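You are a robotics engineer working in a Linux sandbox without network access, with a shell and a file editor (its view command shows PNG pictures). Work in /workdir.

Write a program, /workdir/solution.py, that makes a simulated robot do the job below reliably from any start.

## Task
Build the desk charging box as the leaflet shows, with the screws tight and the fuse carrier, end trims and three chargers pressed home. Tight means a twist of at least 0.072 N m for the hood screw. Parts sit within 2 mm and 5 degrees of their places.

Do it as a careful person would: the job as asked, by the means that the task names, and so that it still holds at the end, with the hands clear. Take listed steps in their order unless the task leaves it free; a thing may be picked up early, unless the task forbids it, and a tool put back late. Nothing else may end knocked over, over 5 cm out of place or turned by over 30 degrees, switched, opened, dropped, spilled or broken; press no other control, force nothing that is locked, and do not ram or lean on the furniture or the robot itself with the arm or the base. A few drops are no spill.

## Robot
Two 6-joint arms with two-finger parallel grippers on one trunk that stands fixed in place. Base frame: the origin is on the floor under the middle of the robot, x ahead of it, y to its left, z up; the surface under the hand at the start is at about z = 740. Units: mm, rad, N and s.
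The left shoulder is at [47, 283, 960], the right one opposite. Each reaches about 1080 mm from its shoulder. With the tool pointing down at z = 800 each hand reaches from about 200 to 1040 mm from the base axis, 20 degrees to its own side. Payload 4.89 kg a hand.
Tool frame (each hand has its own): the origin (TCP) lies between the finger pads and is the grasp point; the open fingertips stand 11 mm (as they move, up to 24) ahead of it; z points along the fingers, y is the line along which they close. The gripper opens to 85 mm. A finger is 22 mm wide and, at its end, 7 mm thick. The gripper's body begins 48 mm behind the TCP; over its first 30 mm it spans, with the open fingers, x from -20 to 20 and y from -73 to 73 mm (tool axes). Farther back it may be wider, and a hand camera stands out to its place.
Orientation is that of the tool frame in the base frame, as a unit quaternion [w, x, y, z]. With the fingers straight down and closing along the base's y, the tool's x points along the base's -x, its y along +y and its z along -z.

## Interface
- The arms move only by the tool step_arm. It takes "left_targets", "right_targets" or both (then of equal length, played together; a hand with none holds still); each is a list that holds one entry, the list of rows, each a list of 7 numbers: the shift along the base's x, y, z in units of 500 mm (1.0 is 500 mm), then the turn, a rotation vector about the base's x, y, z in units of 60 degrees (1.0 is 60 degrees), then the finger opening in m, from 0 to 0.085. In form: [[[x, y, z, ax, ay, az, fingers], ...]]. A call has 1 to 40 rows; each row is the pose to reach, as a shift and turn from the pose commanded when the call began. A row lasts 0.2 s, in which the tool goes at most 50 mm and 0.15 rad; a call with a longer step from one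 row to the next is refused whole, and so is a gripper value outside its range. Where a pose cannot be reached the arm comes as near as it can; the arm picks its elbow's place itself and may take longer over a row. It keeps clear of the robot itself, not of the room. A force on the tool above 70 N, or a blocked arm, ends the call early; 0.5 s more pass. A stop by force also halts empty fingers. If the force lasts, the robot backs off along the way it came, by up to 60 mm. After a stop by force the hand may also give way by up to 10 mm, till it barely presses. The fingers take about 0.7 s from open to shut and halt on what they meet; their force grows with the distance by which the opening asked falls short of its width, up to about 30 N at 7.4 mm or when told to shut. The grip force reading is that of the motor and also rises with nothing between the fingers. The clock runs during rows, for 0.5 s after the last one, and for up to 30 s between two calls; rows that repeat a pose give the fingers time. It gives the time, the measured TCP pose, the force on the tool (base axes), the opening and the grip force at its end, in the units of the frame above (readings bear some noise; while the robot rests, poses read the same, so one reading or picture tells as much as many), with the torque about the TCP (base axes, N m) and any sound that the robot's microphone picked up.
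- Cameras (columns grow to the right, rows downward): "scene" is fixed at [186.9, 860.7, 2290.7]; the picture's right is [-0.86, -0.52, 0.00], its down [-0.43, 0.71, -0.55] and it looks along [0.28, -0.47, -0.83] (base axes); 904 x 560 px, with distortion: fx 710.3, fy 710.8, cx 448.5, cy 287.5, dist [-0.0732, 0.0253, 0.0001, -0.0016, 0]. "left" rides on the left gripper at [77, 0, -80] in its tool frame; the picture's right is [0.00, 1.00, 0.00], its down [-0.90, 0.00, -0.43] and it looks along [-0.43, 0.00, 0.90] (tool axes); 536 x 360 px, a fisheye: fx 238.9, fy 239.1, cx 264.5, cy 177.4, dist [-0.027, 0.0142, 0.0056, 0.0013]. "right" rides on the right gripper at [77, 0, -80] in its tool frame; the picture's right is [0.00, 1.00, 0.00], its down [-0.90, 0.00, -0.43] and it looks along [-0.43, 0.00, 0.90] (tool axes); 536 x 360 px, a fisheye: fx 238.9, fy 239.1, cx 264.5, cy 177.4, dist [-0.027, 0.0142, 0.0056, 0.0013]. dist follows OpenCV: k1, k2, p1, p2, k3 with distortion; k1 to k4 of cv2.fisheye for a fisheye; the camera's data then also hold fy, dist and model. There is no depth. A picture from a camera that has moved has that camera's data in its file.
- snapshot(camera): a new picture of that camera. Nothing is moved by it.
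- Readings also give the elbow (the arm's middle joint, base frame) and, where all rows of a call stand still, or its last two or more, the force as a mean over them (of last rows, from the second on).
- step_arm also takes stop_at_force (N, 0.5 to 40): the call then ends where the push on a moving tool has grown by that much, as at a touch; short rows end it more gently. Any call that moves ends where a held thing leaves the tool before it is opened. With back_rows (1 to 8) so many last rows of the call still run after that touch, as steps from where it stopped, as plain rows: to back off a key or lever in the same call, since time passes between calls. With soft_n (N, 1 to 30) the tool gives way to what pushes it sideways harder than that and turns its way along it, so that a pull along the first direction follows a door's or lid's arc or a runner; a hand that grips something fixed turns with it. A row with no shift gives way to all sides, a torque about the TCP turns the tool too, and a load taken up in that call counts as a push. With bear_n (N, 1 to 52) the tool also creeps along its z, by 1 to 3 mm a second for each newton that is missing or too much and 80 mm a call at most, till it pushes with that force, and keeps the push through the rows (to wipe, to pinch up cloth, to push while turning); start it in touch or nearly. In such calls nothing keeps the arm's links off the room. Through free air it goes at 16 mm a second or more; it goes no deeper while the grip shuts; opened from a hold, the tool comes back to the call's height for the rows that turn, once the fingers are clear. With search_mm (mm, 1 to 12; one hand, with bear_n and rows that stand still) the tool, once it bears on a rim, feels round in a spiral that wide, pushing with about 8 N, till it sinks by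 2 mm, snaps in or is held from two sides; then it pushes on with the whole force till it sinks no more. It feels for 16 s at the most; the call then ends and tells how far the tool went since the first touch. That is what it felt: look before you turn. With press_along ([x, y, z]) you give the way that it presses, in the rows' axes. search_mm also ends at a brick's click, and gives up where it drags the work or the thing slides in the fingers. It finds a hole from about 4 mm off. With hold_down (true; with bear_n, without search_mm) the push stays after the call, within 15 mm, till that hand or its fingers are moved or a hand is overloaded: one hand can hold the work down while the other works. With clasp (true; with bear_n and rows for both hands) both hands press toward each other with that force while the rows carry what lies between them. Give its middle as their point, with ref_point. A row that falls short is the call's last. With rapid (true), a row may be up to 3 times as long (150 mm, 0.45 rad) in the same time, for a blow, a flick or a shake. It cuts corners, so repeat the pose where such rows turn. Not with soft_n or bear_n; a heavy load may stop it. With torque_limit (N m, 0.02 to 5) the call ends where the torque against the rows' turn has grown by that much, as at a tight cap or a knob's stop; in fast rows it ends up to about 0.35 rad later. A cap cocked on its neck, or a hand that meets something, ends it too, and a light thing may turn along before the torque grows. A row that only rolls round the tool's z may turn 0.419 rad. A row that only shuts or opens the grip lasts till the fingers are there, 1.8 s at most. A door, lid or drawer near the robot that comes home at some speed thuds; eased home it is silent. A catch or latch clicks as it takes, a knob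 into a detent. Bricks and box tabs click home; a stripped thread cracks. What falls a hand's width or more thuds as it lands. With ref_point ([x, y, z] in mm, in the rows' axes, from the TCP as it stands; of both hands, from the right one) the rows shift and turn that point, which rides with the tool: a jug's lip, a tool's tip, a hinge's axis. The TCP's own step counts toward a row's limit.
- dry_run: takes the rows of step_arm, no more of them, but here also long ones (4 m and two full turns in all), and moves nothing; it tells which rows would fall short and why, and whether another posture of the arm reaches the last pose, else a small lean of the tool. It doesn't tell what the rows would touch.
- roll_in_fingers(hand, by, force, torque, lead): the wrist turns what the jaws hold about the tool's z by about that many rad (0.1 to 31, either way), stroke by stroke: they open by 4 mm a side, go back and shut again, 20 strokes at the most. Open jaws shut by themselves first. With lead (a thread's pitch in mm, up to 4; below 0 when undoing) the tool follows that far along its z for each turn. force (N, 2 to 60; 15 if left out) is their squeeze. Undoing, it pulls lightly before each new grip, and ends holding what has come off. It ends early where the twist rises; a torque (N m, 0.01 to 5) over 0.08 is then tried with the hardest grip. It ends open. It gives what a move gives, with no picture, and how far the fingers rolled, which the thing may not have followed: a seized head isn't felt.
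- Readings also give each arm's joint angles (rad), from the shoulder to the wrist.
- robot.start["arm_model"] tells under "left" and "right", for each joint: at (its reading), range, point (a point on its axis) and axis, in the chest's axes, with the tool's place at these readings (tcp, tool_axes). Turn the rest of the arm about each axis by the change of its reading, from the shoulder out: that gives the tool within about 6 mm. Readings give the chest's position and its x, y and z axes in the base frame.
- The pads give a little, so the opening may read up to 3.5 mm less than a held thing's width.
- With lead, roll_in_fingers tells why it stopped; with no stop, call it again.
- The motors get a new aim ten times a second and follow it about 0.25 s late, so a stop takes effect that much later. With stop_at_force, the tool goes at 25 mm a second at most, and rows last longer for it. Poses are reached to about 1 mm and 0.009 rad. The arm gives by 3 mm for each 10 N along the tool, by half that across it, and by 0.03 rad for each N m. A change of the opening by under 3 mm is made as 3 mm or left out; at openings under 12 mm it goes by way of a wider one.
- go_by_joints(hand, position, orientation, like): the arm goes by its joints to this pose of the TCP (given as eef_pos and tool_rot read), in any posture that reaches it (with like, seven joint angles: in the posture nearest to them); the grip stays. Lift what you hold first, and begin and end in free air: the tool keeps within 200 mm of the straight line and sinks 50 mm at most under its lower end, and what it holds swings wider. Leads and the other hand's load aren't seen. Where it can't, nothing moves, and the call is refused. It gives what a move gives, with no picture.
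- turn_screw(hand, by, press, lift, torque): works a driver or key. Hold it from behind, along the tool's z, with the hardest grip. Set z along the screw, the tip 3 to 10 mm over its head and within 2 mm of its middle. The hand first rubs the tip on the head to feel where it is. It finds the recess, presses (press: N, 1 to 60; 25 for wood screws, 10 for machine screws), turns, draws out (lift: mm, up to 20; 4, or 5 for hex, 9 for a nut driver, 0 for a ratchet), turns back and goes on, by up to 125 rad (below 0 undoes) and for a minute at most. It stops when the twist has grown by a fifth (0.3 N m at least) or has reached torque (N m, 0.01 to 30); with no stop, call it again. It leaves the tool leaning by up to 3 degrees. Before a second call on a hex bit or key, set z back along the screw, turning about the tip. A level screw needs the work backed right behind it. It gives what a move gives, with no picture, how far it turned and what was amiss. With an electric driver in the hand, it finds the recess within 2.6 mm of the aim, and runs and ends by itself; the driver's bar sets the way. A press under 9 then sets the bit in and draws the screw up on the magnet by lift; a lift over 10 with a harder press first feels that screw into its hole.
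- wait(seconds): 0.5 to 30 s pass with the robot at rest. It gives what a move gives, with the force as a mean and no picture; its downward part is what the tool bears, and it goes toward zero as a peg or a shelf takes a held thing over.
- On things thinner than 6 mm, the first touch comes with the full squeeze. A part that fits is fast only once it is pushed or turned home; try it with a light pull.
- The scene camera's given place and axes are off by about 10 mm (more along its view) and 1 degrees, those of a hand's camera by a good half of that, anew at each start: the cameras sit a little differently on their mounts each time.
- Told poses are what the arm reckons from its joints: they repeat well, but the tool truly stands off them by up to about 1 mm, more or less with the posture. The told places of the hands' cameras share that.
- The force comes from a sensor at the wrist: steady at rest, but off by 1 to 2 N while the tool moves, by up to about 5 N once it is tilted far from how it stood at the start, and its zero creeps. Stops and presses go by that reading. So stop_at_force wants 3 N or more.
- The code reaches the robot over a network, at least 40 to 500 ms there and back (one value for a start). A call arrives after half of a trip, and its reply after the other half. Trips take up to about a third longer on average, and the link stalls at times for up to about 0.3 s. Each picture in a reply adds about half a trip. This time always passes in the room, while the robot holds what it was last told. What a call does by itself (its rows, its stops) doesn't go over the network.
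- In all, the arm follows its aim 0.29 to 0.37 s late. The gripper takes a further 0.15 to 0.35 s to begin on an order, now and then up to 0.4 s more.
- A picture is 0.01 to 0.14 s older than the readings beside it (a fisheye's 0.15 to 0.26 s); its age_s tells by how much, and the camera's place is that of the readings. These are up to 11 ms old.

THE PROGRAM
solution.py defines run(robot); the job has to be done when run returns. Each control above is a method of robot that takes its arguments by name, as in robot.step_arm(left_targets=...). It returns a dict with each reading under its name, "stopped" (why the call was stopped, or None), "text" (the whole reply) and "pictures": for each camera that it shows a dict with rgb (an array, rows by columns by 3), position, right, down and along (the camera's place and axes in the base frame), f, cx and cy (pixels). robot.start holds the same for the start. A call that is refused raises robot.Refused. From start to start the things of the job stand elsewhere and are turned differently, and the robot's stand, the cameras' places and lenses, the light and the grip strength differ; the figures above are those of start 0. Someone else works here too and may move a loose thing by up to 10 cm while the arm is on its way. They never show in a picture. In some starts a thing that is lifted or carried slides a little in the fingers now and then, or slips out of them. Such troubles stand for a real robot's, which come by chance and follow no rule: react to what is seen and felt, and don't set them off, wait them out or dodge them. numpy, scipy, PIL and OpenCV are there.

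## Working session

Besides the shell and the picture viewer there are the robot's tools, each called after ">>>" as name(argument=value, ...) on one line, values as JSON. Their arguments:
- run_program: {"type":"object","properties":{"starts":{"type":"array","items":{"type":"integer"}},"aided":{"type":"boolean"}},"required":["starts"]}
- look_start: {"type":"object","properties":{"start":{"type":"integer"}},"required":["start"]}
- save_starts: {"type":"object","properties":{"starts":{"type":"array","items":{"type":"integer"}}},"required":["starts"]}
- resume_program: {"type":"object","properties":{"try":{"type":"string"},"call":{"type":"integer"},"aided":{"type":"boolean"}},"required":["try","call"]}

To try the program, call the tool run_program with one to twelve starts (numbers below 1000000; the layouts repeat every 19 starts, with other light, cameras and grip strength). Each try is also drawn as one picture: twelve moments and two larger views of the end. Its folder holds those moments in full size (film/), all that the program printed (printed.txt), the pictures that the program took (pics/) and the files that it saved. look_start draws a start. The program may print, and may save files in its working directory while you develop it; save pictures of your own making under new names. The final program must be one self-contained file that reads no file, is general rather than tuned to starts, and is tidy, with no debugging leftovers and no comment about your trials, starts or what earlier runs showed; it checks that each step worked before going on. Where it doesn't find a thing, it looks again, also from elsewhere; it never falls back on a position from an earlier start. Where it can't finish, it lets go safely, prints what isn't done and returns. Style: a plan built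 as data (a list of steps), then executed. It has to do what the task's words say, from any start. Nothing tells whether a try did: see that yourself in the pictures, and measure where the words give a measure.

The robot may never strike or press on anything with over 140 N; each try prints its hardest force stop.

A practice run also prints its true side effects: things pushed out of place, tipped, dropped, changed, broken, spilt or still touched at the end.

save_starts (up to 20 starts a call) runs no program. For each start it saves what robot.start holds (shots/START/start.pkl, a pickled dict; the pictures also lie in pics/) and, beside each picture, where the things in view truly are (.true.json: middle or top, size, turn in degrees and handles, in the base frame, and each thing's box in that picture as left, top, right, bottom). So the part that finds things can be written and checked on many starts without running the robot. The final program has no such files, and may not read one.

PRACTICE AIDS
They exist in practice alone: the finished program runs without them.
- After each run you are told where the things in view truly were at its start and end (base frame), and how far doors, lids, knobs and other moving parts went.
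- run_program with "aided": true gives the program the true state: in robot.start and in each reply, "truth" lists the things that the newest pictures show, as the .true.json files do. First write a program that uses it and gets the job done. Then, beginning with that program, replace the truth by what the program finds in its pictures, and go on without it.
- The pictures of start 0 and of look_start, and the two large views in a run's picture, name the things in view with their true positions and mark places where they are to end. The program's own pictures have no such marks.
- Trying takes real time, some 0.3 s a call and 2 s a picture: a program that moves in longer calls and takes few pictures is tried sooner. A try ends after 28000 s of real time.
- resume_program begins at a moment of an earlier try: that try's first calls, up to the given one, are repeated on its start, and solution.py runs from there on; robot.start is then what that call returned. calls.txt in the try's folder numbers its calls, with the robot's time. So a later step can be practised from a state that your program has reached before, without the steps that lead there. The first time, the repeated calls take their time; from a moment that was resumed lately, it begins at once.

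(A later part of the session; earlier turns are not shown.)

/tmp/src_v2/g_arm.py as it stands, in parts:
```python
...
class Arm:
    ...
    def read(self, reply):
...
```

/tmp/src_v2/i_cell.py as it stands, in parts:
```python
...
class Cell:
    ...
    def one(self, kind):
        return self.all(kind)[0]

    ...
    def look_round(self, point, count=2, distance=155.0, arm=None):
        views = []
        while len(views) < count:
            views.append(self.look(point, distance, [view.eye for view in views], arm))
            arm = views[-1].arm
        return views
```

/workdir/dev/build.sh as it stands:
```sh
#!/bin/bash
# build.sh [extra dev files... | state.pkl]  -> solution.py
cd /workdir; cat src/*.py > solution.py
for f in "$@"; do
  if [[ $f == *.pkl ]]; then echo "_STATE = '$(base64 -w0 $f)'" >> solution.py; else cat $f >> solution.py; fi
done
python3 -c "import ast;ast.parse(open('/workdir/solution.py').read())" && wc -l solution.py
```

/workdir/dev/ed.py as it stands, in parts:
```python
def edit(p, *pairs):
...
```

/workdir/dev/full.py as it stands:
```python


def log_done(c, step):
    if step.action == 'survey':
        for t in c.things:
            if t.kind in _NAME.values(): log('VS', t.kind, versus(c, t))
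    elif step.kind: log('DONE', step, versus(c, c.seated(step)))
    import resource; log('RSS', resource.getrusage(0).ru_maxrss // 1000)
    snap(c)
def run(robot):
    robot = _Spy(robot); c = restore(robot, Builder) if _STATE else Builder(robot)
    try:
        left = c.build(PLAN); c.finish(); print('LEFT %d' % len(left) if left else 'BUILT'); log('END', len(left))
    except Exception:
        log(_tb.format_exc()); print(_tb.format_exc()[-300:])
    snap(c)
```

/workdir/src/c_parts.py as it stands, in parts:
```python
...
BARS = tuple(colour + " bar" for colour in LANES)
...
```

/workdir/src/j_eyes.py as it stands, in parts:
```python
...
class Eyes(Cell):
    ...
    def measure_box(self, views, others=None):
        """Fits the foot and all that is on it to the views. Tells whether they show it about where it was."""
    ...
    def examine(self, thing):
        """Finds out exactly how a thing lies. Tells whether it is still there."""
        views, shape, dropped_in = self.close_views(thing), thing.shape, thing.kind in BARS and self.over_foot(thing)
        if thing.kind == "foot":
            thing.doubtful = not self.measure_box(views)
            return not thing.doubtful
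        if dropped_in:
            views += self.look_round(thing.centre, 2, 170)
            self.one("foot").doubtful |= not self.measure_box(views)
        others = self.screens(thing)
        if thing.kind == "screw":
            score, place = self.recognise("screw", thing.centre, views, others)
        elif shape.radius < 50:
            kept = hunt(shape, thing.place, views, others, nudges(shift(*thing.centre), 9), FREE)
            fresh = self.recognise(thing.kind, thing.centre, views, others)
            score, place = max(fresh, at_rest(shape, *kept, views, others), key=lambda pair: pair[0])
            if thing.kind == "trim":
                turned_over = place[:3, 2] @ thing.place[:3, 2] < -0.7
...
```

```bash
cd /workdir && cat src/j_finder.py src/p_plan.py
```

```text
# ---------------------------------------------------------------- searching the table

# The small parts in the order of the search: their colour, their size, and the heights of their tops.
FAMILIES = ((("fuse block",), "orange", 40, (766, 778)), (("usb",), "blue", 40, (778, 790)),
            (("switch", "trim"), "black", 36, (752, 764, 788)), (("fuse carrier",), "red", 20, (752, 764)),
            (("socket", "charger"), "white", 45, (780, 795)), (("screw",), "brass", 10, (745, 756, 766)))
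LARGE = ("foot", "hood", *BARS, *BOARDS, "stand")
FORKS = TABLE + 22
TABLE_DEPTH, TABLE_WIDTH = 800, 1300

# Where furniture and tall things may stand as long as the table has not been seen.
UNSEEN = Boxes.spanning([(500, 2000, -900, 900, TABLE, 966), (890, 2000, -900, 900, TABLE, 1100),
                         (0, 2000, -900, -565, 0, 2000)])


def rests(kind):
    """The ways in which a large thing may rest, the usual one first."""
    if kind == "driver":
        return [shift(z=ground + 21) @ turn(Y, 90) @ turn(Z, roll) @ shift(z=-170)
                for ground in (TABLE, BOARD) for roll in range(0, 360, 90)]
    if kind not in PARTS:
        return [shift(z=TABLE)]
    rolls = (0, 90, -90, 180) if kind == "hood" else (0, 90)
    grounds = (BOARD, TABLE) if kind == "hood" else (FORKS, BOARD, TABLE, TABLE + RIBS)
    return [shift(z=ground - SHAPES[kind].bulk.at(turn(X, roll)).bottom()) @ turn(X, roll)
            for roll in rolls for ground in grounds]


class Finder(Eyes):
    """Surveys the table and finds things again that have gone astray."""

    surveyed = False

    def sweep(self, stagger=0):
        """Wide pictures of the whole table from high above."""
        views = []
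        for arm, outer, inner in ((self.right, -400, -130), (self.left, 470, 170)):
            stations = (630, outer, 0), (780, outer, -15), (780, inner, -15), (630, inner, 0)
            for x, y, pitch in stations if arm.held is None else ():
                arm.asked = OPEN
                with contextlib.suppress(NoWay):
                    self.go(arm, shift(x - stagger, y + arm.sign * stagger, 1010) @ turn(Y, pitch) @ DOWN)
                    views.append(self.picture(arm))
        return views

    def look_over(self, points, distance):
        views = []
        for point in points:
            with contextlib.suppress(NoWay):
                views.append(self.look(point, distance))
        return views

    def calibrate(self, views):
        """Finds how each camera sits on its hand and how it shows grey. Gives the views put right."""
        for arm in self.arms:
            pictures = [view.picture for view in views if view.arm is arm]
            arm.mount = find_mount(pictures or [self.robot.start["pictures"][arm.name]])
            arm.white = table_grey([view for view in views if view.arm is arm] or views)
        return [View(view.picture, view.tool, view.arm.mount, view.arm.white, view.screens) for view in views]

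    def survey(self, _step=None):
        """Finds the furniture and every part."""
        self.room = Boxes.union([TABLE_TOP, UNSEEN])
        for thing in self.things:
            thing.lost = True
        views = self.calibrate(self.sweep(self.rng.choice((40, 70)) * (self.troubles > 0)))
        chart = Chart(views, shift(), (380, 1150), (-700, 720))
        for kind in LARGE:
            self.find_large(self.one(kind), chart)
        self.find_driver(views)
        if any(self.one(kind).lost for kind in (*BOARDS, "stand", "driver")):
            raise Trouble("the boards and the driver's stand do not all show")
        self.find_room(views)
        tray = self.one("tray").place
        views += self.look_over(carry(tray, [(-60, -70, 12), (-60, 70, 12), (50, 70, 12), (50, -70, 12)]), 215)
        self.find(self.things, views)
        self.surveyed = True

    def find_driver(self, views):
        """Looks for the driver in its stand."""
        driver, stand = self.one("driver"), self.one("stand")
        score, place = best_way_round(driver.shape, stand.place, views, self.screens(driver),
                                      (5, 5, 2, 0.02, 0.02, 0.5), 8)
        log("driver %.2f" % score, desc(place))
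        if score > trusted("driver"):
            driver.place, driver.lost, driver.doubtful = place, False, True

    def find_room(self, views):
        """Finds the leaflet behind the bars, and the walls by the dark creases at their feet."""
        leaflet, board = self.one("leaflet"), self.one("bar board").place
        board = board @ (HALF_TURN if board[0, 0] < 0 else shift())
        foot = board @ shift(SHAPES["bar board"].high[0])
        score, leaflet.place = hunt(leaflet.shape, foot @ turn(Y, LEAFLET_LEAN), views, self.screens(),
                                    nudges(foot, 48, 4, 4), (10, 10, 0.01, 1e-4, 1e-4, 0.1))
        log("leaflet %.2f" % score, desc(leaflet.place))
        if score < trusted("leaflet"):
            raise Trouble("the leaflet does not show")
        leaflet.lost = False
        frame = flat(*leaflet.place[:2, 3], 0, heading(leaflet.place))
        tray = carry(inverse(frame), self.one("tray").centre)[1]
        walls = []
        for axis, xs, ys in ((0, (100, 400), (-600, 600)), (1, (-450, 100), (tray - 500, tray - 170))):
            chart = Chart(views, frame, xs, ys)
            chart.cover(self.obstacles().grown(8).only(np.arange(len(self.obstacles())) >= len(self.room)))
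            walls.append(chart.crease(axis))
        log("walls", walls)
        behind, right = walls[0] or 130, walls[1] or tray - 230
        self.room = Boxes.union([TABLE_TOP, Boxes.spanning([(behind, 600, -1500, 1500, 0, 2000),
                                                            (-1500, 600, right - 300, right, 0, 2000)]).at(frame)])
        self.table = frame, (behind - TABLE_DEPTH + 20, behind - 30), (right + 50, right + TABLE_WIDTH - 25)

    def find_large(self, thing, chart):
        shape = self.box_shape() if thing.kind == "foot" else thing.shape
        others, allowed = self.screens(thing, *self.fitted() * (thing.kind == "foot")), 1.0
        wooden = [other.shape.bulk.at(other.place).only([0]) for other in self.lying(thing) if other.kind in BOARDS]
        if wooden and "wood" in shape.colours:
            distances = Boxes.union(wooden).distances(chart.plane + (TABLE + 5) * Z).min(1)
            allowed = (distances > 20).reshape(chart.plane.shape[:2])
        chart.cover(Boxes())
        best = 0.0, None
        for rest in rests(thing.kind):
            place = chart.scan(shape, rest, allowed)[1]
            reach, ways = 75 if thing.kind in BOARDS else 15, 4 if thing.kind == "tray" else 2 // len(shape.twins)
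            for way in ways_round(shape, place, ways):
                moves = nudges(shift(*place[:3, 3]), reach, 2.5, 2 + 4 * (shape.radius < 90))
                best = max(best, hunt(shape, way, chart.views, others, moves, LYING), key=lambda pair: pair[0])
            if best[0] > 0:
                moves = nudges(best[1], 7.5, 1.5, 2 + 10 * (shape.radius < 90))
                best = hunt(shape, best[1], chart.views, others, moves, LYING)
            log("large", thing.kind, "%.2f" % best[0], desc(best[1]))
            if best[0] > trusted(thing.kind) and not self.surveyed:
                break
        if best[0] > 0.15:
            thing.place, thing.lost, thing.doubtful = best[1], False, True
            self.place_box(self.one("foot").place)

    def ground(self, point):
        """The height of what a thing would rest on at this point."""
        heights = np.arange(TABLE - 1, TABLE + 90, 2.0)
        inside = self.obstacles().distances(point * (1, 1, 0) + heights[:, None] * Z).min(1) < 0
        return heights[inside].max() + 1

    def identify(self, wanted, point, least=0.0):
        """Looks closely at a spot of the table for one of these small parts."""
        kinds = sorted({thing.kind for thing in wanted if thing.lost})
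        points = [point + (self.ground(point) + min(SHAPES[kind].high - SHAPES[kind].low) / 2) * Z for kind in kinds]
        with contextlib.suppress(NoWay):
            views = self.look_round(points[0], 2, 125 if "screw" in kinds else 155)
            found = [(*self.recognise(kind, point, views, self.screens()), kind) for kind, point in zip(kinds, points)]
            score, place, kind = max(found, key=lambda item: item[0])
            log("small", *["%s %.2f" % (k, s) for s, _, k in found], desc(place))
            shape = SHAPES[kind]
            centre, alike = carry(place, shape.middle), [t for t in self.lying() if t.kind in {w.kind for w in wanted}]
            is_new = all(np.linalg.norm(t.centre - centre) > shape.radius / 2 for t in alike)
            exposed = carry(place, 14 * Z) if kind == "screw" else centre
            if score > max(least, trusted(kind)) and is_new and not self.buried(exposed):
                thing = next(thing for thing in wanted if thing.lost and thing.kind == kind)
                thing.place, thing.lost, thing.doubtful = place, False, False

    def find_small(self, wanted, chart, colour, size, heights, anywhere):
        """Looks closely at the likeliest spots of the chart until these parts, all of one colour, are found."""
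        tried = []
        while any(thing.lost for thing in wanted) and len(tried) < len(wanted) + 3:
            known = [t for t in self.lying()
                     if t.kind not in BOARDS and (not anywhere or {colour, "grey"} & {*t.shape.colours})]
            known = [t for t in known if not (anywhere and t.kind == "hood" and colour not in ("white", "black"))]
            chart.cover(Boxes.union([t.shape.bulk.at(t.place).grown(4) for t in known]))
            point = chart.blob(colour, size, (*heights, *(np.add(heights, 40) if anywhere else ())), tried)
            if point is None:
                return
            tried.append(point)
            self.identify(wanted, point)

    def find_on_box(self, thing, least):
        """Looks for a small part all along the box, where the charts do not tell it from what is fitted."""
        spots = carry(self.one("foot").place, grid(np.arange(-165, 181, 31), [0], [0]).reshape(-1, 3)) * (1, 1, 0)
        for spot in sorted([thing.centre * (1, 1, 0), *spots], key=lambda spot: np.linalg.norm(spot - thing.centre)):
            if thing.lost:
                self.identify([thing], spot, least)

    def charts(self, views):
        """Ever more thorough looks at the table, beginning with the given views."""
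        frame, xs, ys = self.table
        yield Chart(views, *self.table, 2.5), False
        yield Chart(views, *self.table, 2.5), True
        yield Chart(self.sweep(55), *self.table, 2.5), False
        rows = [grid(np.linspace(xs[0] + 130, xs[1] - 110, 4)[::way], [y], [TABLE])
                for y, way in zip(np.linspace(ys[0] + 80, ys[1] - 80, 7), SIDES * 4)]
        views = self.look_over(carry(frame, np.reshape(rows, (-1, 3))), 250)
        yield Chart(views, *self.table, 2.5), False
        yield Chart(views, *self.table, 2.5), True

    def find(self, wanted, views):
        for count, (chart, anywhere) in enumerate(self.charts(views)):
            for thing in wanted:
                if thing.lost and thing.kind == "driver":
                    self.find_driver(chart.views)
                if thing.lost and thing.kind in (*LARGE, "driver") and not anywhere:
                    self.find_large(thing, chart)
            for kinds, colour, size, heights in FAMILIES:
                family = [thing for thing in wanted if thing.kind in kinds]
                self.find_small(family, chart, colour, size, heights, anywhere)
            if anywhere and self.surveyed and wanted[0].shape.radius < 50:
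                self.find_on_box(wanted[0], CLEARLY if count < 2 else 0.0)
            missing = [thing.kind for thing in wanted if thing.lost]
            if not missing:
                return
        raise Trouble("not found: " + ", ".join(missing))

    def locate(self, thing):
        """Makes sure of where a thing is, and searches for it if it has gone astray."""
        if thing.lost or (thing.doubtful and (thing.misses > 2 or not self.examine(thing))):
            thing.lost, thing.misses = True, 0
            log("searching", thing.kind)
            near = np.array([*thing.centre[:2], TABLE + 20])
            self.find([thing], self.look_round(near, 3, 260))
            if thing.doubtful and not self.examine(thing):
                thing.lost = True
                raise Trouble(f"the {thing.kind} does not show clearly")


# ---------------------------------------------------------------- the plan

@dataclass(frozen=True)
class Step:
    action: str
    kind: str = ""
    seat: tuple = None      # the part's place in the foot's frame
    depth: float = 0.0      # how far the part goes in on its way to the seat
    mate: str = ""          # the part that takes it, if that is not the foot
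    push_fit: bool = False

    def __str__(self):
        return f"{self.action.replace('_', ' ')} {self.kind}".strip()


def pushed_home(kind, seat, depth, mate):
    return [Step(action, kind, seat, depth, mate, True) for action in ("fit", "press")]


SCREW_SEATS = [(x, 15 * side, HOOD_TOP - SCREW_HOME) for x in POSTS for side in SIDES]
PLAN = [
    Step("survey"),
    *[Step(action, colour + " bar", (BAR_MIDDLE, lane, FLOOR), 7)
      for colour, lane in LANES.items() for action in ("fit", "press")],
    Step("fit", "fuse block", (FUSE_BAY, 0, FLOOR), 7),
    *pushed_home("fuse carrier", (FUSE_BAY, 0, 21.7), 12.3, "fuse block"),
    *[Step("fit", kind, (x, 0, FLOOR), 20) for kind, x in zip(("switch", "socket", "socket", "socket", "usb"), BAYS)],
    Step("fit", "hood", (9.3, 0, FLOOR), 45),
    *[Step("start", "screw", seat) for seat in SCREW_SEATS],
    *[Step("tighten", "screw", seat) for seat in SCREW_SEATS],
    Step("stow_driver"),
    *[step for x in POSTS for step in pushed_home("trim", (x, 0, HOOD_TOP), 7, "hood")],
    *[step for x in BAYS[1:4] for step in pushed_home("charger", (x, 0, 29), 20, "socket")],
]
TRIES = 10


class Builder(Screwer):
    """Works through the plan, always at the first step that is not done."""

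    def is_done(self, step):
        if step.action == "survey":
            return self.surveyed
        if step.action == "stow_driver":
            return self.driver_stowed()
        thing = self.seated(step)
        return thing is not None and (thing.fast or step.action in ("fit", "start"))

    def recover(self):
        """Gets the hands out of the work, and finds what has gone astray."""
        reply = self.robot.wait(seconds=0.5)
        for arm in self.arms:
            arm.read(reply)
            with contextlib.suppress(Trouble):
                arm.check_fingers()
            low = Boxes.union([hand_boxes(arm.opening), arm.load()]).at(arm.tool).bottom()
            if low < CLEAR_HEIGHT + 10:
                self.lift(arm, CLEAR_HEIGHT + 20 - low)
        for thing in self.lying() + [thing for thing in self.things if thing.lost] if self.surveyed else ():
            small_and_loose = thing.kind in PARTS and thing.seat is None and thing.shape.radius < 50
            if thing.lost or (thing.doubtful and small_and_loose):
                self.locate(thing)

    def build(self, plan):
        """Gives the steps that could not be done."""
        failures, shaken = collections.Counter(), False
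        while left := [step for step in plan if not self.is_done(step)]:
            step = left[0]
            self.troubles = failures[step]
            if self.troubles == TRIES:
                break
            try:
                log("STEP", step, step.seat, self.troubles)
                if shaken:
                    self.recover()
                shaken = False
                getattr(self, step.action)(step)
                log_done(self, step)
            except (Trouble, ValueError, self.robot.Refused) as trouble:
                log(_tb.format_exc()) if isinstance(trouble, ValueError) else None
                print(f"{step}: {trouble}")
                log("TROUBLE", step, trouble)
                failures[step], shaken = failures[step] + 1, True
        return left

    def finish(self):
        """Lets go of whatever is still held and takes the hands out of the way."""
        last = [functools.partial(action, arm) for action in (self.put_down, self.park) for arm in self.arms]
        for action in (self.free_hands, self.free_hands, *last):
            with contextlib.suppress(Trouble, ValueError, self.robot.Refused):
                action()


def run(robot):
    builder = Builder(robot)
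    left = builder.build(PLAN)
    builder.finish()
    print("Not done: " + ", ".join(map(str, left)) if left else "The charging box is built.")
```

```bash
cd /workdir && cat src/m_fitter.py
```

```text
# ---------------------------------------------------------------- putting parts in their places

SEATED = 1.3    # a part whose top is felt less than this above where it belongs is home


class Fitter(Hands):
    """Sets parts on the foot and presses them home."""

    def seated(self, step):
        """The part that sits in this step's seat, or None."""
        return next((thing for thing in self.fitted()
                     if thing.kind == step.kind and np.allclose(thing.seat[:2, 3], step.seat[:2])), None)

    def choose(self, kind):
        """The loose part of this kind to take next: one in a hand, one that lies on the box, or the freest."""
        def order(thing):
            if self.holder(thing):
                return -2000.0
            bulk = thing.shape.bulk.at(thing.place)
            if bulk.clearance(self.box_shape().bulk.at(self.one("foot").place)) < 10:
                return -1000.0
            askew, effort = min(tilt(thing.place), 20), min([pick.cost for pick in self.picks(thing)], default=100)
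            return askew + effort + 30 * self.troubles * self.rng.random()

        loose = [thing for thing in self.all(kind) if thing.seat is None]
        return min(loose, key=order) if len(loose) > 1 else loose[0]

    def seat_place(self, seat, mate, views, carried):
        """Where a seat is, going by the whole box and then by the part that takes the new one."""
        self.see_box(views, carried)
        if mate is None:
            return self.one("foot").place @ seat
        others = Boxes.union([self.screens(mate), carried])
        place = refine(mate.shape, mate.place, views, others, (1, 1, 0.1, 0.001, 0.001, 0.01), reaches=(2, 1.5))
        log("  mate", rel(mate.place, place))
        return place @ inverse(mate.seat) @ seat

    def look_past(self, arm):
        """A picture from the hand that holds a thing, and what that thing hides in it."""
        view = self.picture(arm)
        self.check_hold(arm, view)
        return [view], arm.held.shape.boxes.at(view.tool @ inverse(arm.grip)).grown(0.5)

    def second_opinion(self, arm):
        """Has the other hand look at how the held part sits in the fingers, and at the box under it."""
        thing, other = arm.held, self.other(arm)
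        thing.place = arm.tool @ inverse(arm.grip)
        ends = [carry(thing.place, thing.shape.middle + side * 0.8 * thing.shape.high[0] * X) for side in SIDES]
        end, views = min(ends, key=lambda point: np.linalg.norm(point - other.base)), []
        with contextlib.suppress(NoWay):
            for _ in range(2):
                views.append(self.look(end, 190, [view.eye for view in views], other, alone=False))
        if views:
            before = self.one("foot").place
            self.measure_box(views, thing.shape.boxes.at(thing.place))
            bias = before @ inverse(self.one("foot").place)
            moves = displacements(arm.tool, steps(12, 1.5), [0], steps(9, 1.5), Y, steps(6, 2))
            score, place = hunt(thing.shape, inverse(bias) @ thing.place, views, self.screens(), moves, IN_FINGERS,
                                arm.tool)
            self.place_box(before)
            log("  second opinion %.2f" % score, rel(thing.place, bias @ place))
            if score > trusted(thing.kind):
                arm.grip = inverse(bias @ place) @ arm.tool
        self.go(other, self.home(other), alone=False)

    def check_way_up(self, arm):
        """Makes sure that a bar which may have tumbled is held with its copper edge up."""
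        kind, view = arm.held.kind, self.picture(arm)
        if not shows_copper(kind, view.tool @ inverse(arm.grip), view):
            arm.grip = upside_down(kind) @ arm.grip
            raise Trouble(f"the {kind} is the wrong way up")

    def aim(self, arm, seat, mate, height):
        """Brings the held part to this height over its seat. Gives the tool's pose for the seat."""
        for attempt in range(4):
            target = self.seat_place(seat, mate, *self.look_past(arm))
            if self.present_hold(arm, target) is None and not self.roomy(arm, target):
                raise Trouble(f"the {arm.held.kind} has slid too far in the fingers")
            over = moved(target @ arm.grip, height * Z)
            distance = gap(arm.tool, over)[0]
            if distance > 8:
                arm.slide(moved(over, arm.above(over) * Z), pace=15)
            arm.settle(over)
            if attempt and distance < 1.5:
                break
        return target @ arm.grip

    def roomy(self, arm, target):
        tool = target @ arm.grip
        return arm.solve(tool) is not None and hand_boxes(arm.width + 3).at(tool).clearance(self.obstacles()) > -0.5

    def jiggle(self, arm, radius, force=5):
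        """Under a light push, moves the held thing round in small circles so that it can drop into its seat."""
        ring = [radius * min(1, a / 3) * np.array([np.cos(a), np.sin(a), 0]) for a in np.linspace(0, 4 * np.pi, 17)]
        arm.bear(force, [moved(arm.tool, offset) for offset in ring] + [arm.tool] * 2)

    def lower(self, arm, goal, entered):
        """Lowers the held part until it rests; jiggles it unless it has entered. Gives its height over the seat."""
        if not arm.feel(moved(goal, -5 * Z)):
            return -np.inf
        log("  touch", (arm.tool - goal)[:3, 3].round(1))
        arm.bear(8)
        log("  bear", (arm.tool - goal)[:3, 3].round(1), arm.force)
        for radius in (1.0, 2.0):
            if arm.above(goal) > entered:
                self.jiggle(arm, radius)
                log("  jiggled", (arm.tool - goal)[:3, 3].round(1), arm.force)
        return arm.above(goal)

    def fit(self, step):
        """Takes a part and sets it in its seat; a push fit is pushed in as far as the grip allows."""
        foot, thing, seat = self.one("foot"), self.choose(step.kind), shift(*step.seat)
        self.locate(foot)
        mate = min((t for t in self.fitted() if t.kind == step.mate), key=lambda t: abs(t.seat[0, 3] - seat[0, 3]),
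                   default=None)
        ways = [(grasp, foot.place @ seat @ twin) for grasp in grasps_of(thing.kind) if grasp.slant < 31
                for twin in thing.shape.twins]
        before = foot.place
        hold = self.fetch(thing, self.holds(thing, ways))
        arm, turned = hold.arm, inverse(before) @ hold.target
        hover = max(step.depth + 22, self.box_shape().high[2] + 10 - seat[2, 3])
        self.go(arm, moved(foot.place @ turned @ arm.grip, hover * Z))
        if thing.kind in BARS and (self.troubles or tilt(thing.place) > 10):
            self.check_way_up(arm)
        proud = step.depth - 2 if step.push_fit else 0.0
        for attempt in range(3):
            goal = self.aim(arm, turned, mate, step.depth + 3)
            height = self.lower(arm, goal, max(1.5, proud - 3.5))
            if -5 < height < max(proud, 5 if attempt == 2 else 1.5):
                break
            arm.slide(moved(goal, hover * Z), pace=10)
            if attempt == 2:
                if thing.kind == "trim" and height > 0:
                    arm.grip = TRIM_OVER @ arm.grip
                raise Trouble(f"the {thing.kind} does not go into its seat")
            self.second_opinion(arm)
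        for force in (16, 24) if step.push_fit else ():
            arm.bear(force)
            log("  bear", force, (arm.tool - goal)[:3, 3].round(1), arm.force)
        felt_right = abs(arm.above(goal)) < SEATED
        self.let_go(arm, hold.play)
        if not any(self.sits(thing, seat, proud, felt_right) for _ in range(2)):
            raise thing.missed(f"the {thing.kind} does not sit in its seat")
        thing.seat, thing.doubtful = seat, False
        self.place_box(foot.place)

    def sits(self, thing, seat, proud, felt_right):
        """Looks whether a part that was let go sits in its seat, or at most this much above it."""
        foot, shape = self.one("foot"), thing.shape
        thing.place = foot.place @ seat
        views = self.close_views(thing)
        self.measure_box(views, shape.boxes.at(thing.place))
        meant, others = foot.place @ seat, self.screens(thing)
        moves = displacements(meant, steps(3, 1.5), steps(3, 1.5), np.arange(0, proud + 8, 1.5),
                              Y, np.degrees(steps(3, 1.5) / shape.radius))
        score, thing.place = hunt(shape, meant, views, others, moves, (2, 2, 3, 0.02, 0.03, 0.03), meant)
        off = carry(inverse(meant) @ thing.place, shape.boxes.corners()) - shape.boxes.corners()
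        astray = abs(off[..., :2]).max() > 3 or off[..., 2].max() > proud + 3
        log("SEAT", thing.kind, "%.2f at seat %.2f" % (score, support(shape, meant, views, others)), rel(meant, thing.place))
        if thing.kind == "socket":
            turned = best_way_round(shape, thing.place, views, others, ON_TABLE, 4)[1]
            log("  way round", rel(thing.place, turned))
            if gap(turned, thing.place)[1] > 45:
                thing.place = turned
                return False
        if astray and score > (1.8 if felt_right else 1.25) * support(shape, meant, views, others):
            return False
        return score > 0.7 * trusted(thing.kind)

    def push_down(self, thing, step, along):
        """Presses on a spot of a part's top with the shut fingers. Gives how much too high it then stands."""
        foot, top = self.one("foot"), thing.seat @ shift(along, 0, thing.shape.high[2])
        ways = [Grasp(turn(Z, yaw) @ shift(z=finger_reach(0)) @ DOWN, 0.0, 0.0) for yaw in range(0, 360, 90)]
        target, obstacles = moved(foot.place @ top, 2 * Z), self.obstacles(thing)
        holds = cheapest(self.hold_with(arm, way, target, obstacles) for arm in self.arms for way in ways)
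        if not holds:
            raise Trouble(f"no hand gets at the {thing.kind} to press it")
        hold = min(holds, key=lambda hold: hold.cost + sum(gap(hold.arm.tool, target @ hold.grasp.tool)) / 400)
        arm, arm.asked = hold.arm, 0.0
        self.go(arm, moved(foot.place @ top @ hold.grasp.tool, (step.depth + 15) * Z))
        self.see_box([self.picture(arm)])
        tool = foot.place @ top @ hold.grasp.tool
        arm.slide(moved(tool, (step.depth + 2) * Z), pace=10)
        touched = arm.feel(moved(tool, -4 * Z), pace=2)
        log("  press touch", (arm.tool - tool)[:3, 3].round(1))
        for attempt, force in enumerate((33, 42) if step.push_fit else (12,)):
            if touched and arm.above(tool) < SEATED and (attempt or not step.push_fit):
                break
            arm.bear(force, [arm.tool] * 15)
            log("  pressed", (arm.tool - tool)[:3, 3].round(1), arm.force)
            arm.slide(moved(tool, max(5, arm.above(tool) + 4) * Z), pace=5)
            touched = arm.feel(moved(tool, -4 * Z), pace=1.5)
        height = arm.above(tool)
        log("PRESSED", thing.kind, touched, "%.1f" % height)
        self.back_out(arm, 40)
        return height

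    def press(self, step):
        """Presses a part home, a bar at both ends, and feels whether it is."""
        thing = self.seated(step)
        self.free_hands()
        self.locate(self.one("foot"))
        spots = (0,) if step.push_fit else (-105, 105)
        heights = [self.push_down(thing, step, along) for along in spots]
        thing.fast = max(heights) < SEATED and min(heights) > -3
        if not thing.fast:
            rise = heights[-1] - heights[0]
            slope = turn(Y, -np.degrees(rise / 210))
            thing.place = thing.place @ shift(np.clip(rise, -4, 4), 0, np.mean(heights)) @ slope
            thing.seat, thing.doubtful = None, True
            raise Trouble(f"the {thing.kind} does not go home")
```

```bash
cd /workdir && cat > /tmp/e1.py <<'EOF'
exec(open('/workdir/dev/ed.py').read())
edit('src/j_eyes.py',
("""        if dropped_in:
            views += self.look_round(thing.centre, 2, 170)
            self.one("foot").doubtful |= not self.measure_box(views)
""",
"""        if dropped_in or (thing.kind in BARS and self.troubles):
            views += self.look_round(thing.centre, 2, 170)
        if dropped_in:
            self.one("foot").doubtful |= not self.measure_box(views)
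"""))
EOF
python3 /tmp/e1.py && cat src/i_cell.py | sed -n 100,216p; cat dev/chaos2.py dev/bars_only.py
```

```text
    def route(self, arm, goal, margin):
        """Rows of a way to the goal that keeps clear of everything, or None."""
        start, end = arm.solve(arm.tool), arm.solve(goal)
        start = arm.joints if start is None else start
        if end is None:
            return None
        obstacles = Boxes.union([self.obstacles(), self.other(arm).body()])
        hand = Boxes.union([hand_boxes(arm.opening), arm.load()])
        if arm.held is None:
            hand = Boxes.union([hand, finger_boxes(arm.asked)])

        def room(joints):
            return Boxes.union([hand.at(arm.forward(joints)), arm.links(joints)]).clearance(obstacles, margin)

        ends = [(arm.forward(joints), room(joints) - 1.5, hand.at(arm.forward(joints)).bottom() - 8)
                for joints in (start, end)]

        def is_clear(joints):
            tool = arm.forward(joints)
            floor = min(CLEAR_HEIGHT, *[low + 0.6 * np.hypot(*(tool - at)[:2, 3]) for at, _, low in ends])
            return (hand.at(tool).bottom() >= floor
                    and room(joints) >= min(margin, *[free + 0.12 * sum(gap(tool, at)) for at, free, _ in ends]))

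        for vias in self.routes(arm, goal):
            if any(via is None for via in vias):
                continue
            stops = [start, *vias, end]
            legs = [arm.sweep(a, b) for a, b in zip(stops, stops[1:])]
            rows = [start, *itertools.chain(*legs)]
            if all(is_clear(a + (b - a) * share) for share in (1, 0.33, 0.67) for a, b in zip(rows, rows[1:])):
                return [arm.forward(joints) for leg in legs for joints in (*leg, leg[-1])]
        return None

    def park(self, arm):
        if gap(arm.tool, self.home(arm))[0] > 20:
            self.go(arm, self.home(arm), alone=False)

    def go(self, arm, goal, alone=True):
        if alone:
            self.park(self.other(arm))
        for _ in range(3):
            rows = self.route(arm, goal, 20.0) or self.route(arm, goal, 7.0)
            if rows is None:
                raise NoWay(f"no clear way for the {arm.name} arm")
            stopped = arm.send([*arm.line(arm.tool, rows[0])[:-1], *rows])
            if stopped and "force" in stopped:
                raise Trouble(f"the {arm.name} arm met something on its way")
            if gap(arm.tool, goal)[0] < 4 and gap(arm.tool, goal)[1] < 2:
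                return
        raise Trouble(f"the {arm.name} arm does not get to its goal")

    # ---- looking

    def picture(self, arm):
        picture = self.robot.snapshot(camera=arm.name)["pictures"][arm.name]
        axes = Rotation.from_matrix(np.column_stack([picture[key] for key in ("right", "down", "along")])).as_matrix()
        tool = pose(axes @ MOUNT[:3, :3].T, arm.tool[:3, 3])
        other = self.other(arm)
        screens = Boxes.union([gripper_boxes(arm.opening).grown(0.7).at(tool),
                               hand_boxes(other.opening).grown(1.5).at(other.tool), other.links(other.joints)])
        view = View(picture, tool, arm.mount, arm.white, screens)
        view.arm, view.picture = arm, picture
        return view

    def outlooks(self, arm, point, distance, avoid=()):
        """Tool poses that show a point well from about this distance, the handiest first."""
        obstacles = Boxes.union([self.obstacles(), self.other(arm).body().grown(10)])
        screens = Boxes.union([self.room, self.screens(), self.other(arm).body()])
        screens = screens.only(screens.distances(point)[0] > 12)
        hand = Boxes.union([hand_boxes(max(arm.opening, arm.asked)), finger_boxes(0), arm.load()])
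        sight = arm.mount[:3, :3] @ unit((0, -0.16, 1))
        ring = point + 22 * np.array([X, Y, -X, -Y, 0 * Z])
        floor = CLEAR_HEIGHT if any(thing.lost and thing.kind != "screw" for thing in self.things) else TABLE
        trials = []
        for yaw, pitch, stretch in itertools.product(range(0, 360, 30), (0, 15, -15, -30), (1, 1.3)):
            tool = turn(Z, yaw) @ turn(Y, pitch) @ DOWN
            eye = point - tool[:3, :3] @ sight * distance * stretch
            tool[:3, 3] = eye - tool[:3, :3] @ arm.mount[:3, 3]
            joints = arm.solve(tool)
            if joints is None:
                continue
            apart = min([np.degrees(np.arccos(np.clip(unit(eye - point) @ unit(seen - point), -1, 1)))
                         for seen in avoid] + [45])
            effort = abs(joints - arm.joints) @ (0.6, 0.3, 0.2, 0.3, 0.3, 0.25)
            hidden = screens.hide(eye, ring).mean()
            cost = effort + (45 - apart) / 14 + 3 * (stretch - 1) + abs(pitch + 8) / 60 + 3 * hidden
            trials.append((cost + min(self.troubles, 2) * self.rng.random(), tool, joints))
        for _, tool, joints in sorted(trials, key=lambda trial: trial[0]):
            body = Boxes.union([hand.at(tool), arm.links(joints)])
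            if body.clearance(obstacles, 15) > 12 and hand.at(tool).bottom() > floor:
                yield tool

    def watchers(self, point):
        """The hands in the order in which they are asked to look at a point: free ones first, then the nearer."""
        return sorted(self.arms, key=lambda arm: 1000 * (arm.held is not None) + np.linalg.norm(point - arm.base)
                      - 60 * (gap(arm.tool, self.home(arm))[0] > 20))

    def look(self, point, distance=155.0, avoid=(), arm=None, alone=True):
        for arm in [arm] if arm else self.watchers(point):
            if arm.held is None:
                arm.asked = OPEN
            if alone:
                self.park(self.other(arm))
            for tool in itertools.islice(self.outlooks(arm, np.asarray(point, float), distance, avoid), 6):
                if self.route(arm, tool, 7.0):
                    self.go(arm, tool, alone)
                    view = self.picture(arm)
                    view.screens = Boxes.union([view.screens, arm.load().at(view.tool)])
                    return view
        raise NoWay("there is no place to look from")

    def look_round(self, point, count=2, distance=155.0, arm=None):
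        views = []
        while len(views) < count:
            views.append(self.look(point, distance, [view.eye for view in views], arm))
            arm = views[-1].arm
        return views
# practice only: lets bars go over the foot, to exercise the recovery
_CH = dict(rng=None, n=collections.Counter())
_aim = Fitter.aim
def _caim(self, arm, seat, mate, height):
    if _CH['rng'] is None: _CH['rng'] = np.random.default_rng(int(self.robot.start['pictures']['left']['rgb'][::7, ::7].sum()))
    rng, t = _CH['rng'], arm.held
    if t.kind not in BARS or _CH['n'][t.kind] >= 1:
        return _aim(self, arm, seat, mate, height)
    _CH['n'][t.kind] += 1
    k = rng.choice((0.3, 1, 2.5)); F = self.one('foot').place
    arm.slide(moved(about(arm.tool, turn(Z, rng.normal() * 3 * k)) @ arm.tool, F[:3, :3] @ (rng.normal() * 6 * k, rng.normal() * 8 * k ** .5, rng.uniform(0, 30))))
    arm.held = None; arm.fingers(arm.width + 14)
    t.place, t.lost = arm.tool @ inverse(arm.grip), True
    log('CHAOS', t.kind, rel(F, t.place))
    raise Trouble(f"the {t.kind} was released (test)")
Fitter.aim = _caim
_examine = Eyes.examine
def _cexamine(self, thing):
    r = _examine(self, thing)
    if thing.kind in BARS: log('  TRUTH', versus(self, thing))
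    return r
Eyes.examine = _cexamine
PLAN = PLAN[:7]
```

```bash
cd /workdir && dev/build.sh dev/hooks.py dev/full.py dev/chaos2.py dev/bars_only.py
```

```text
3131 solution.py
```

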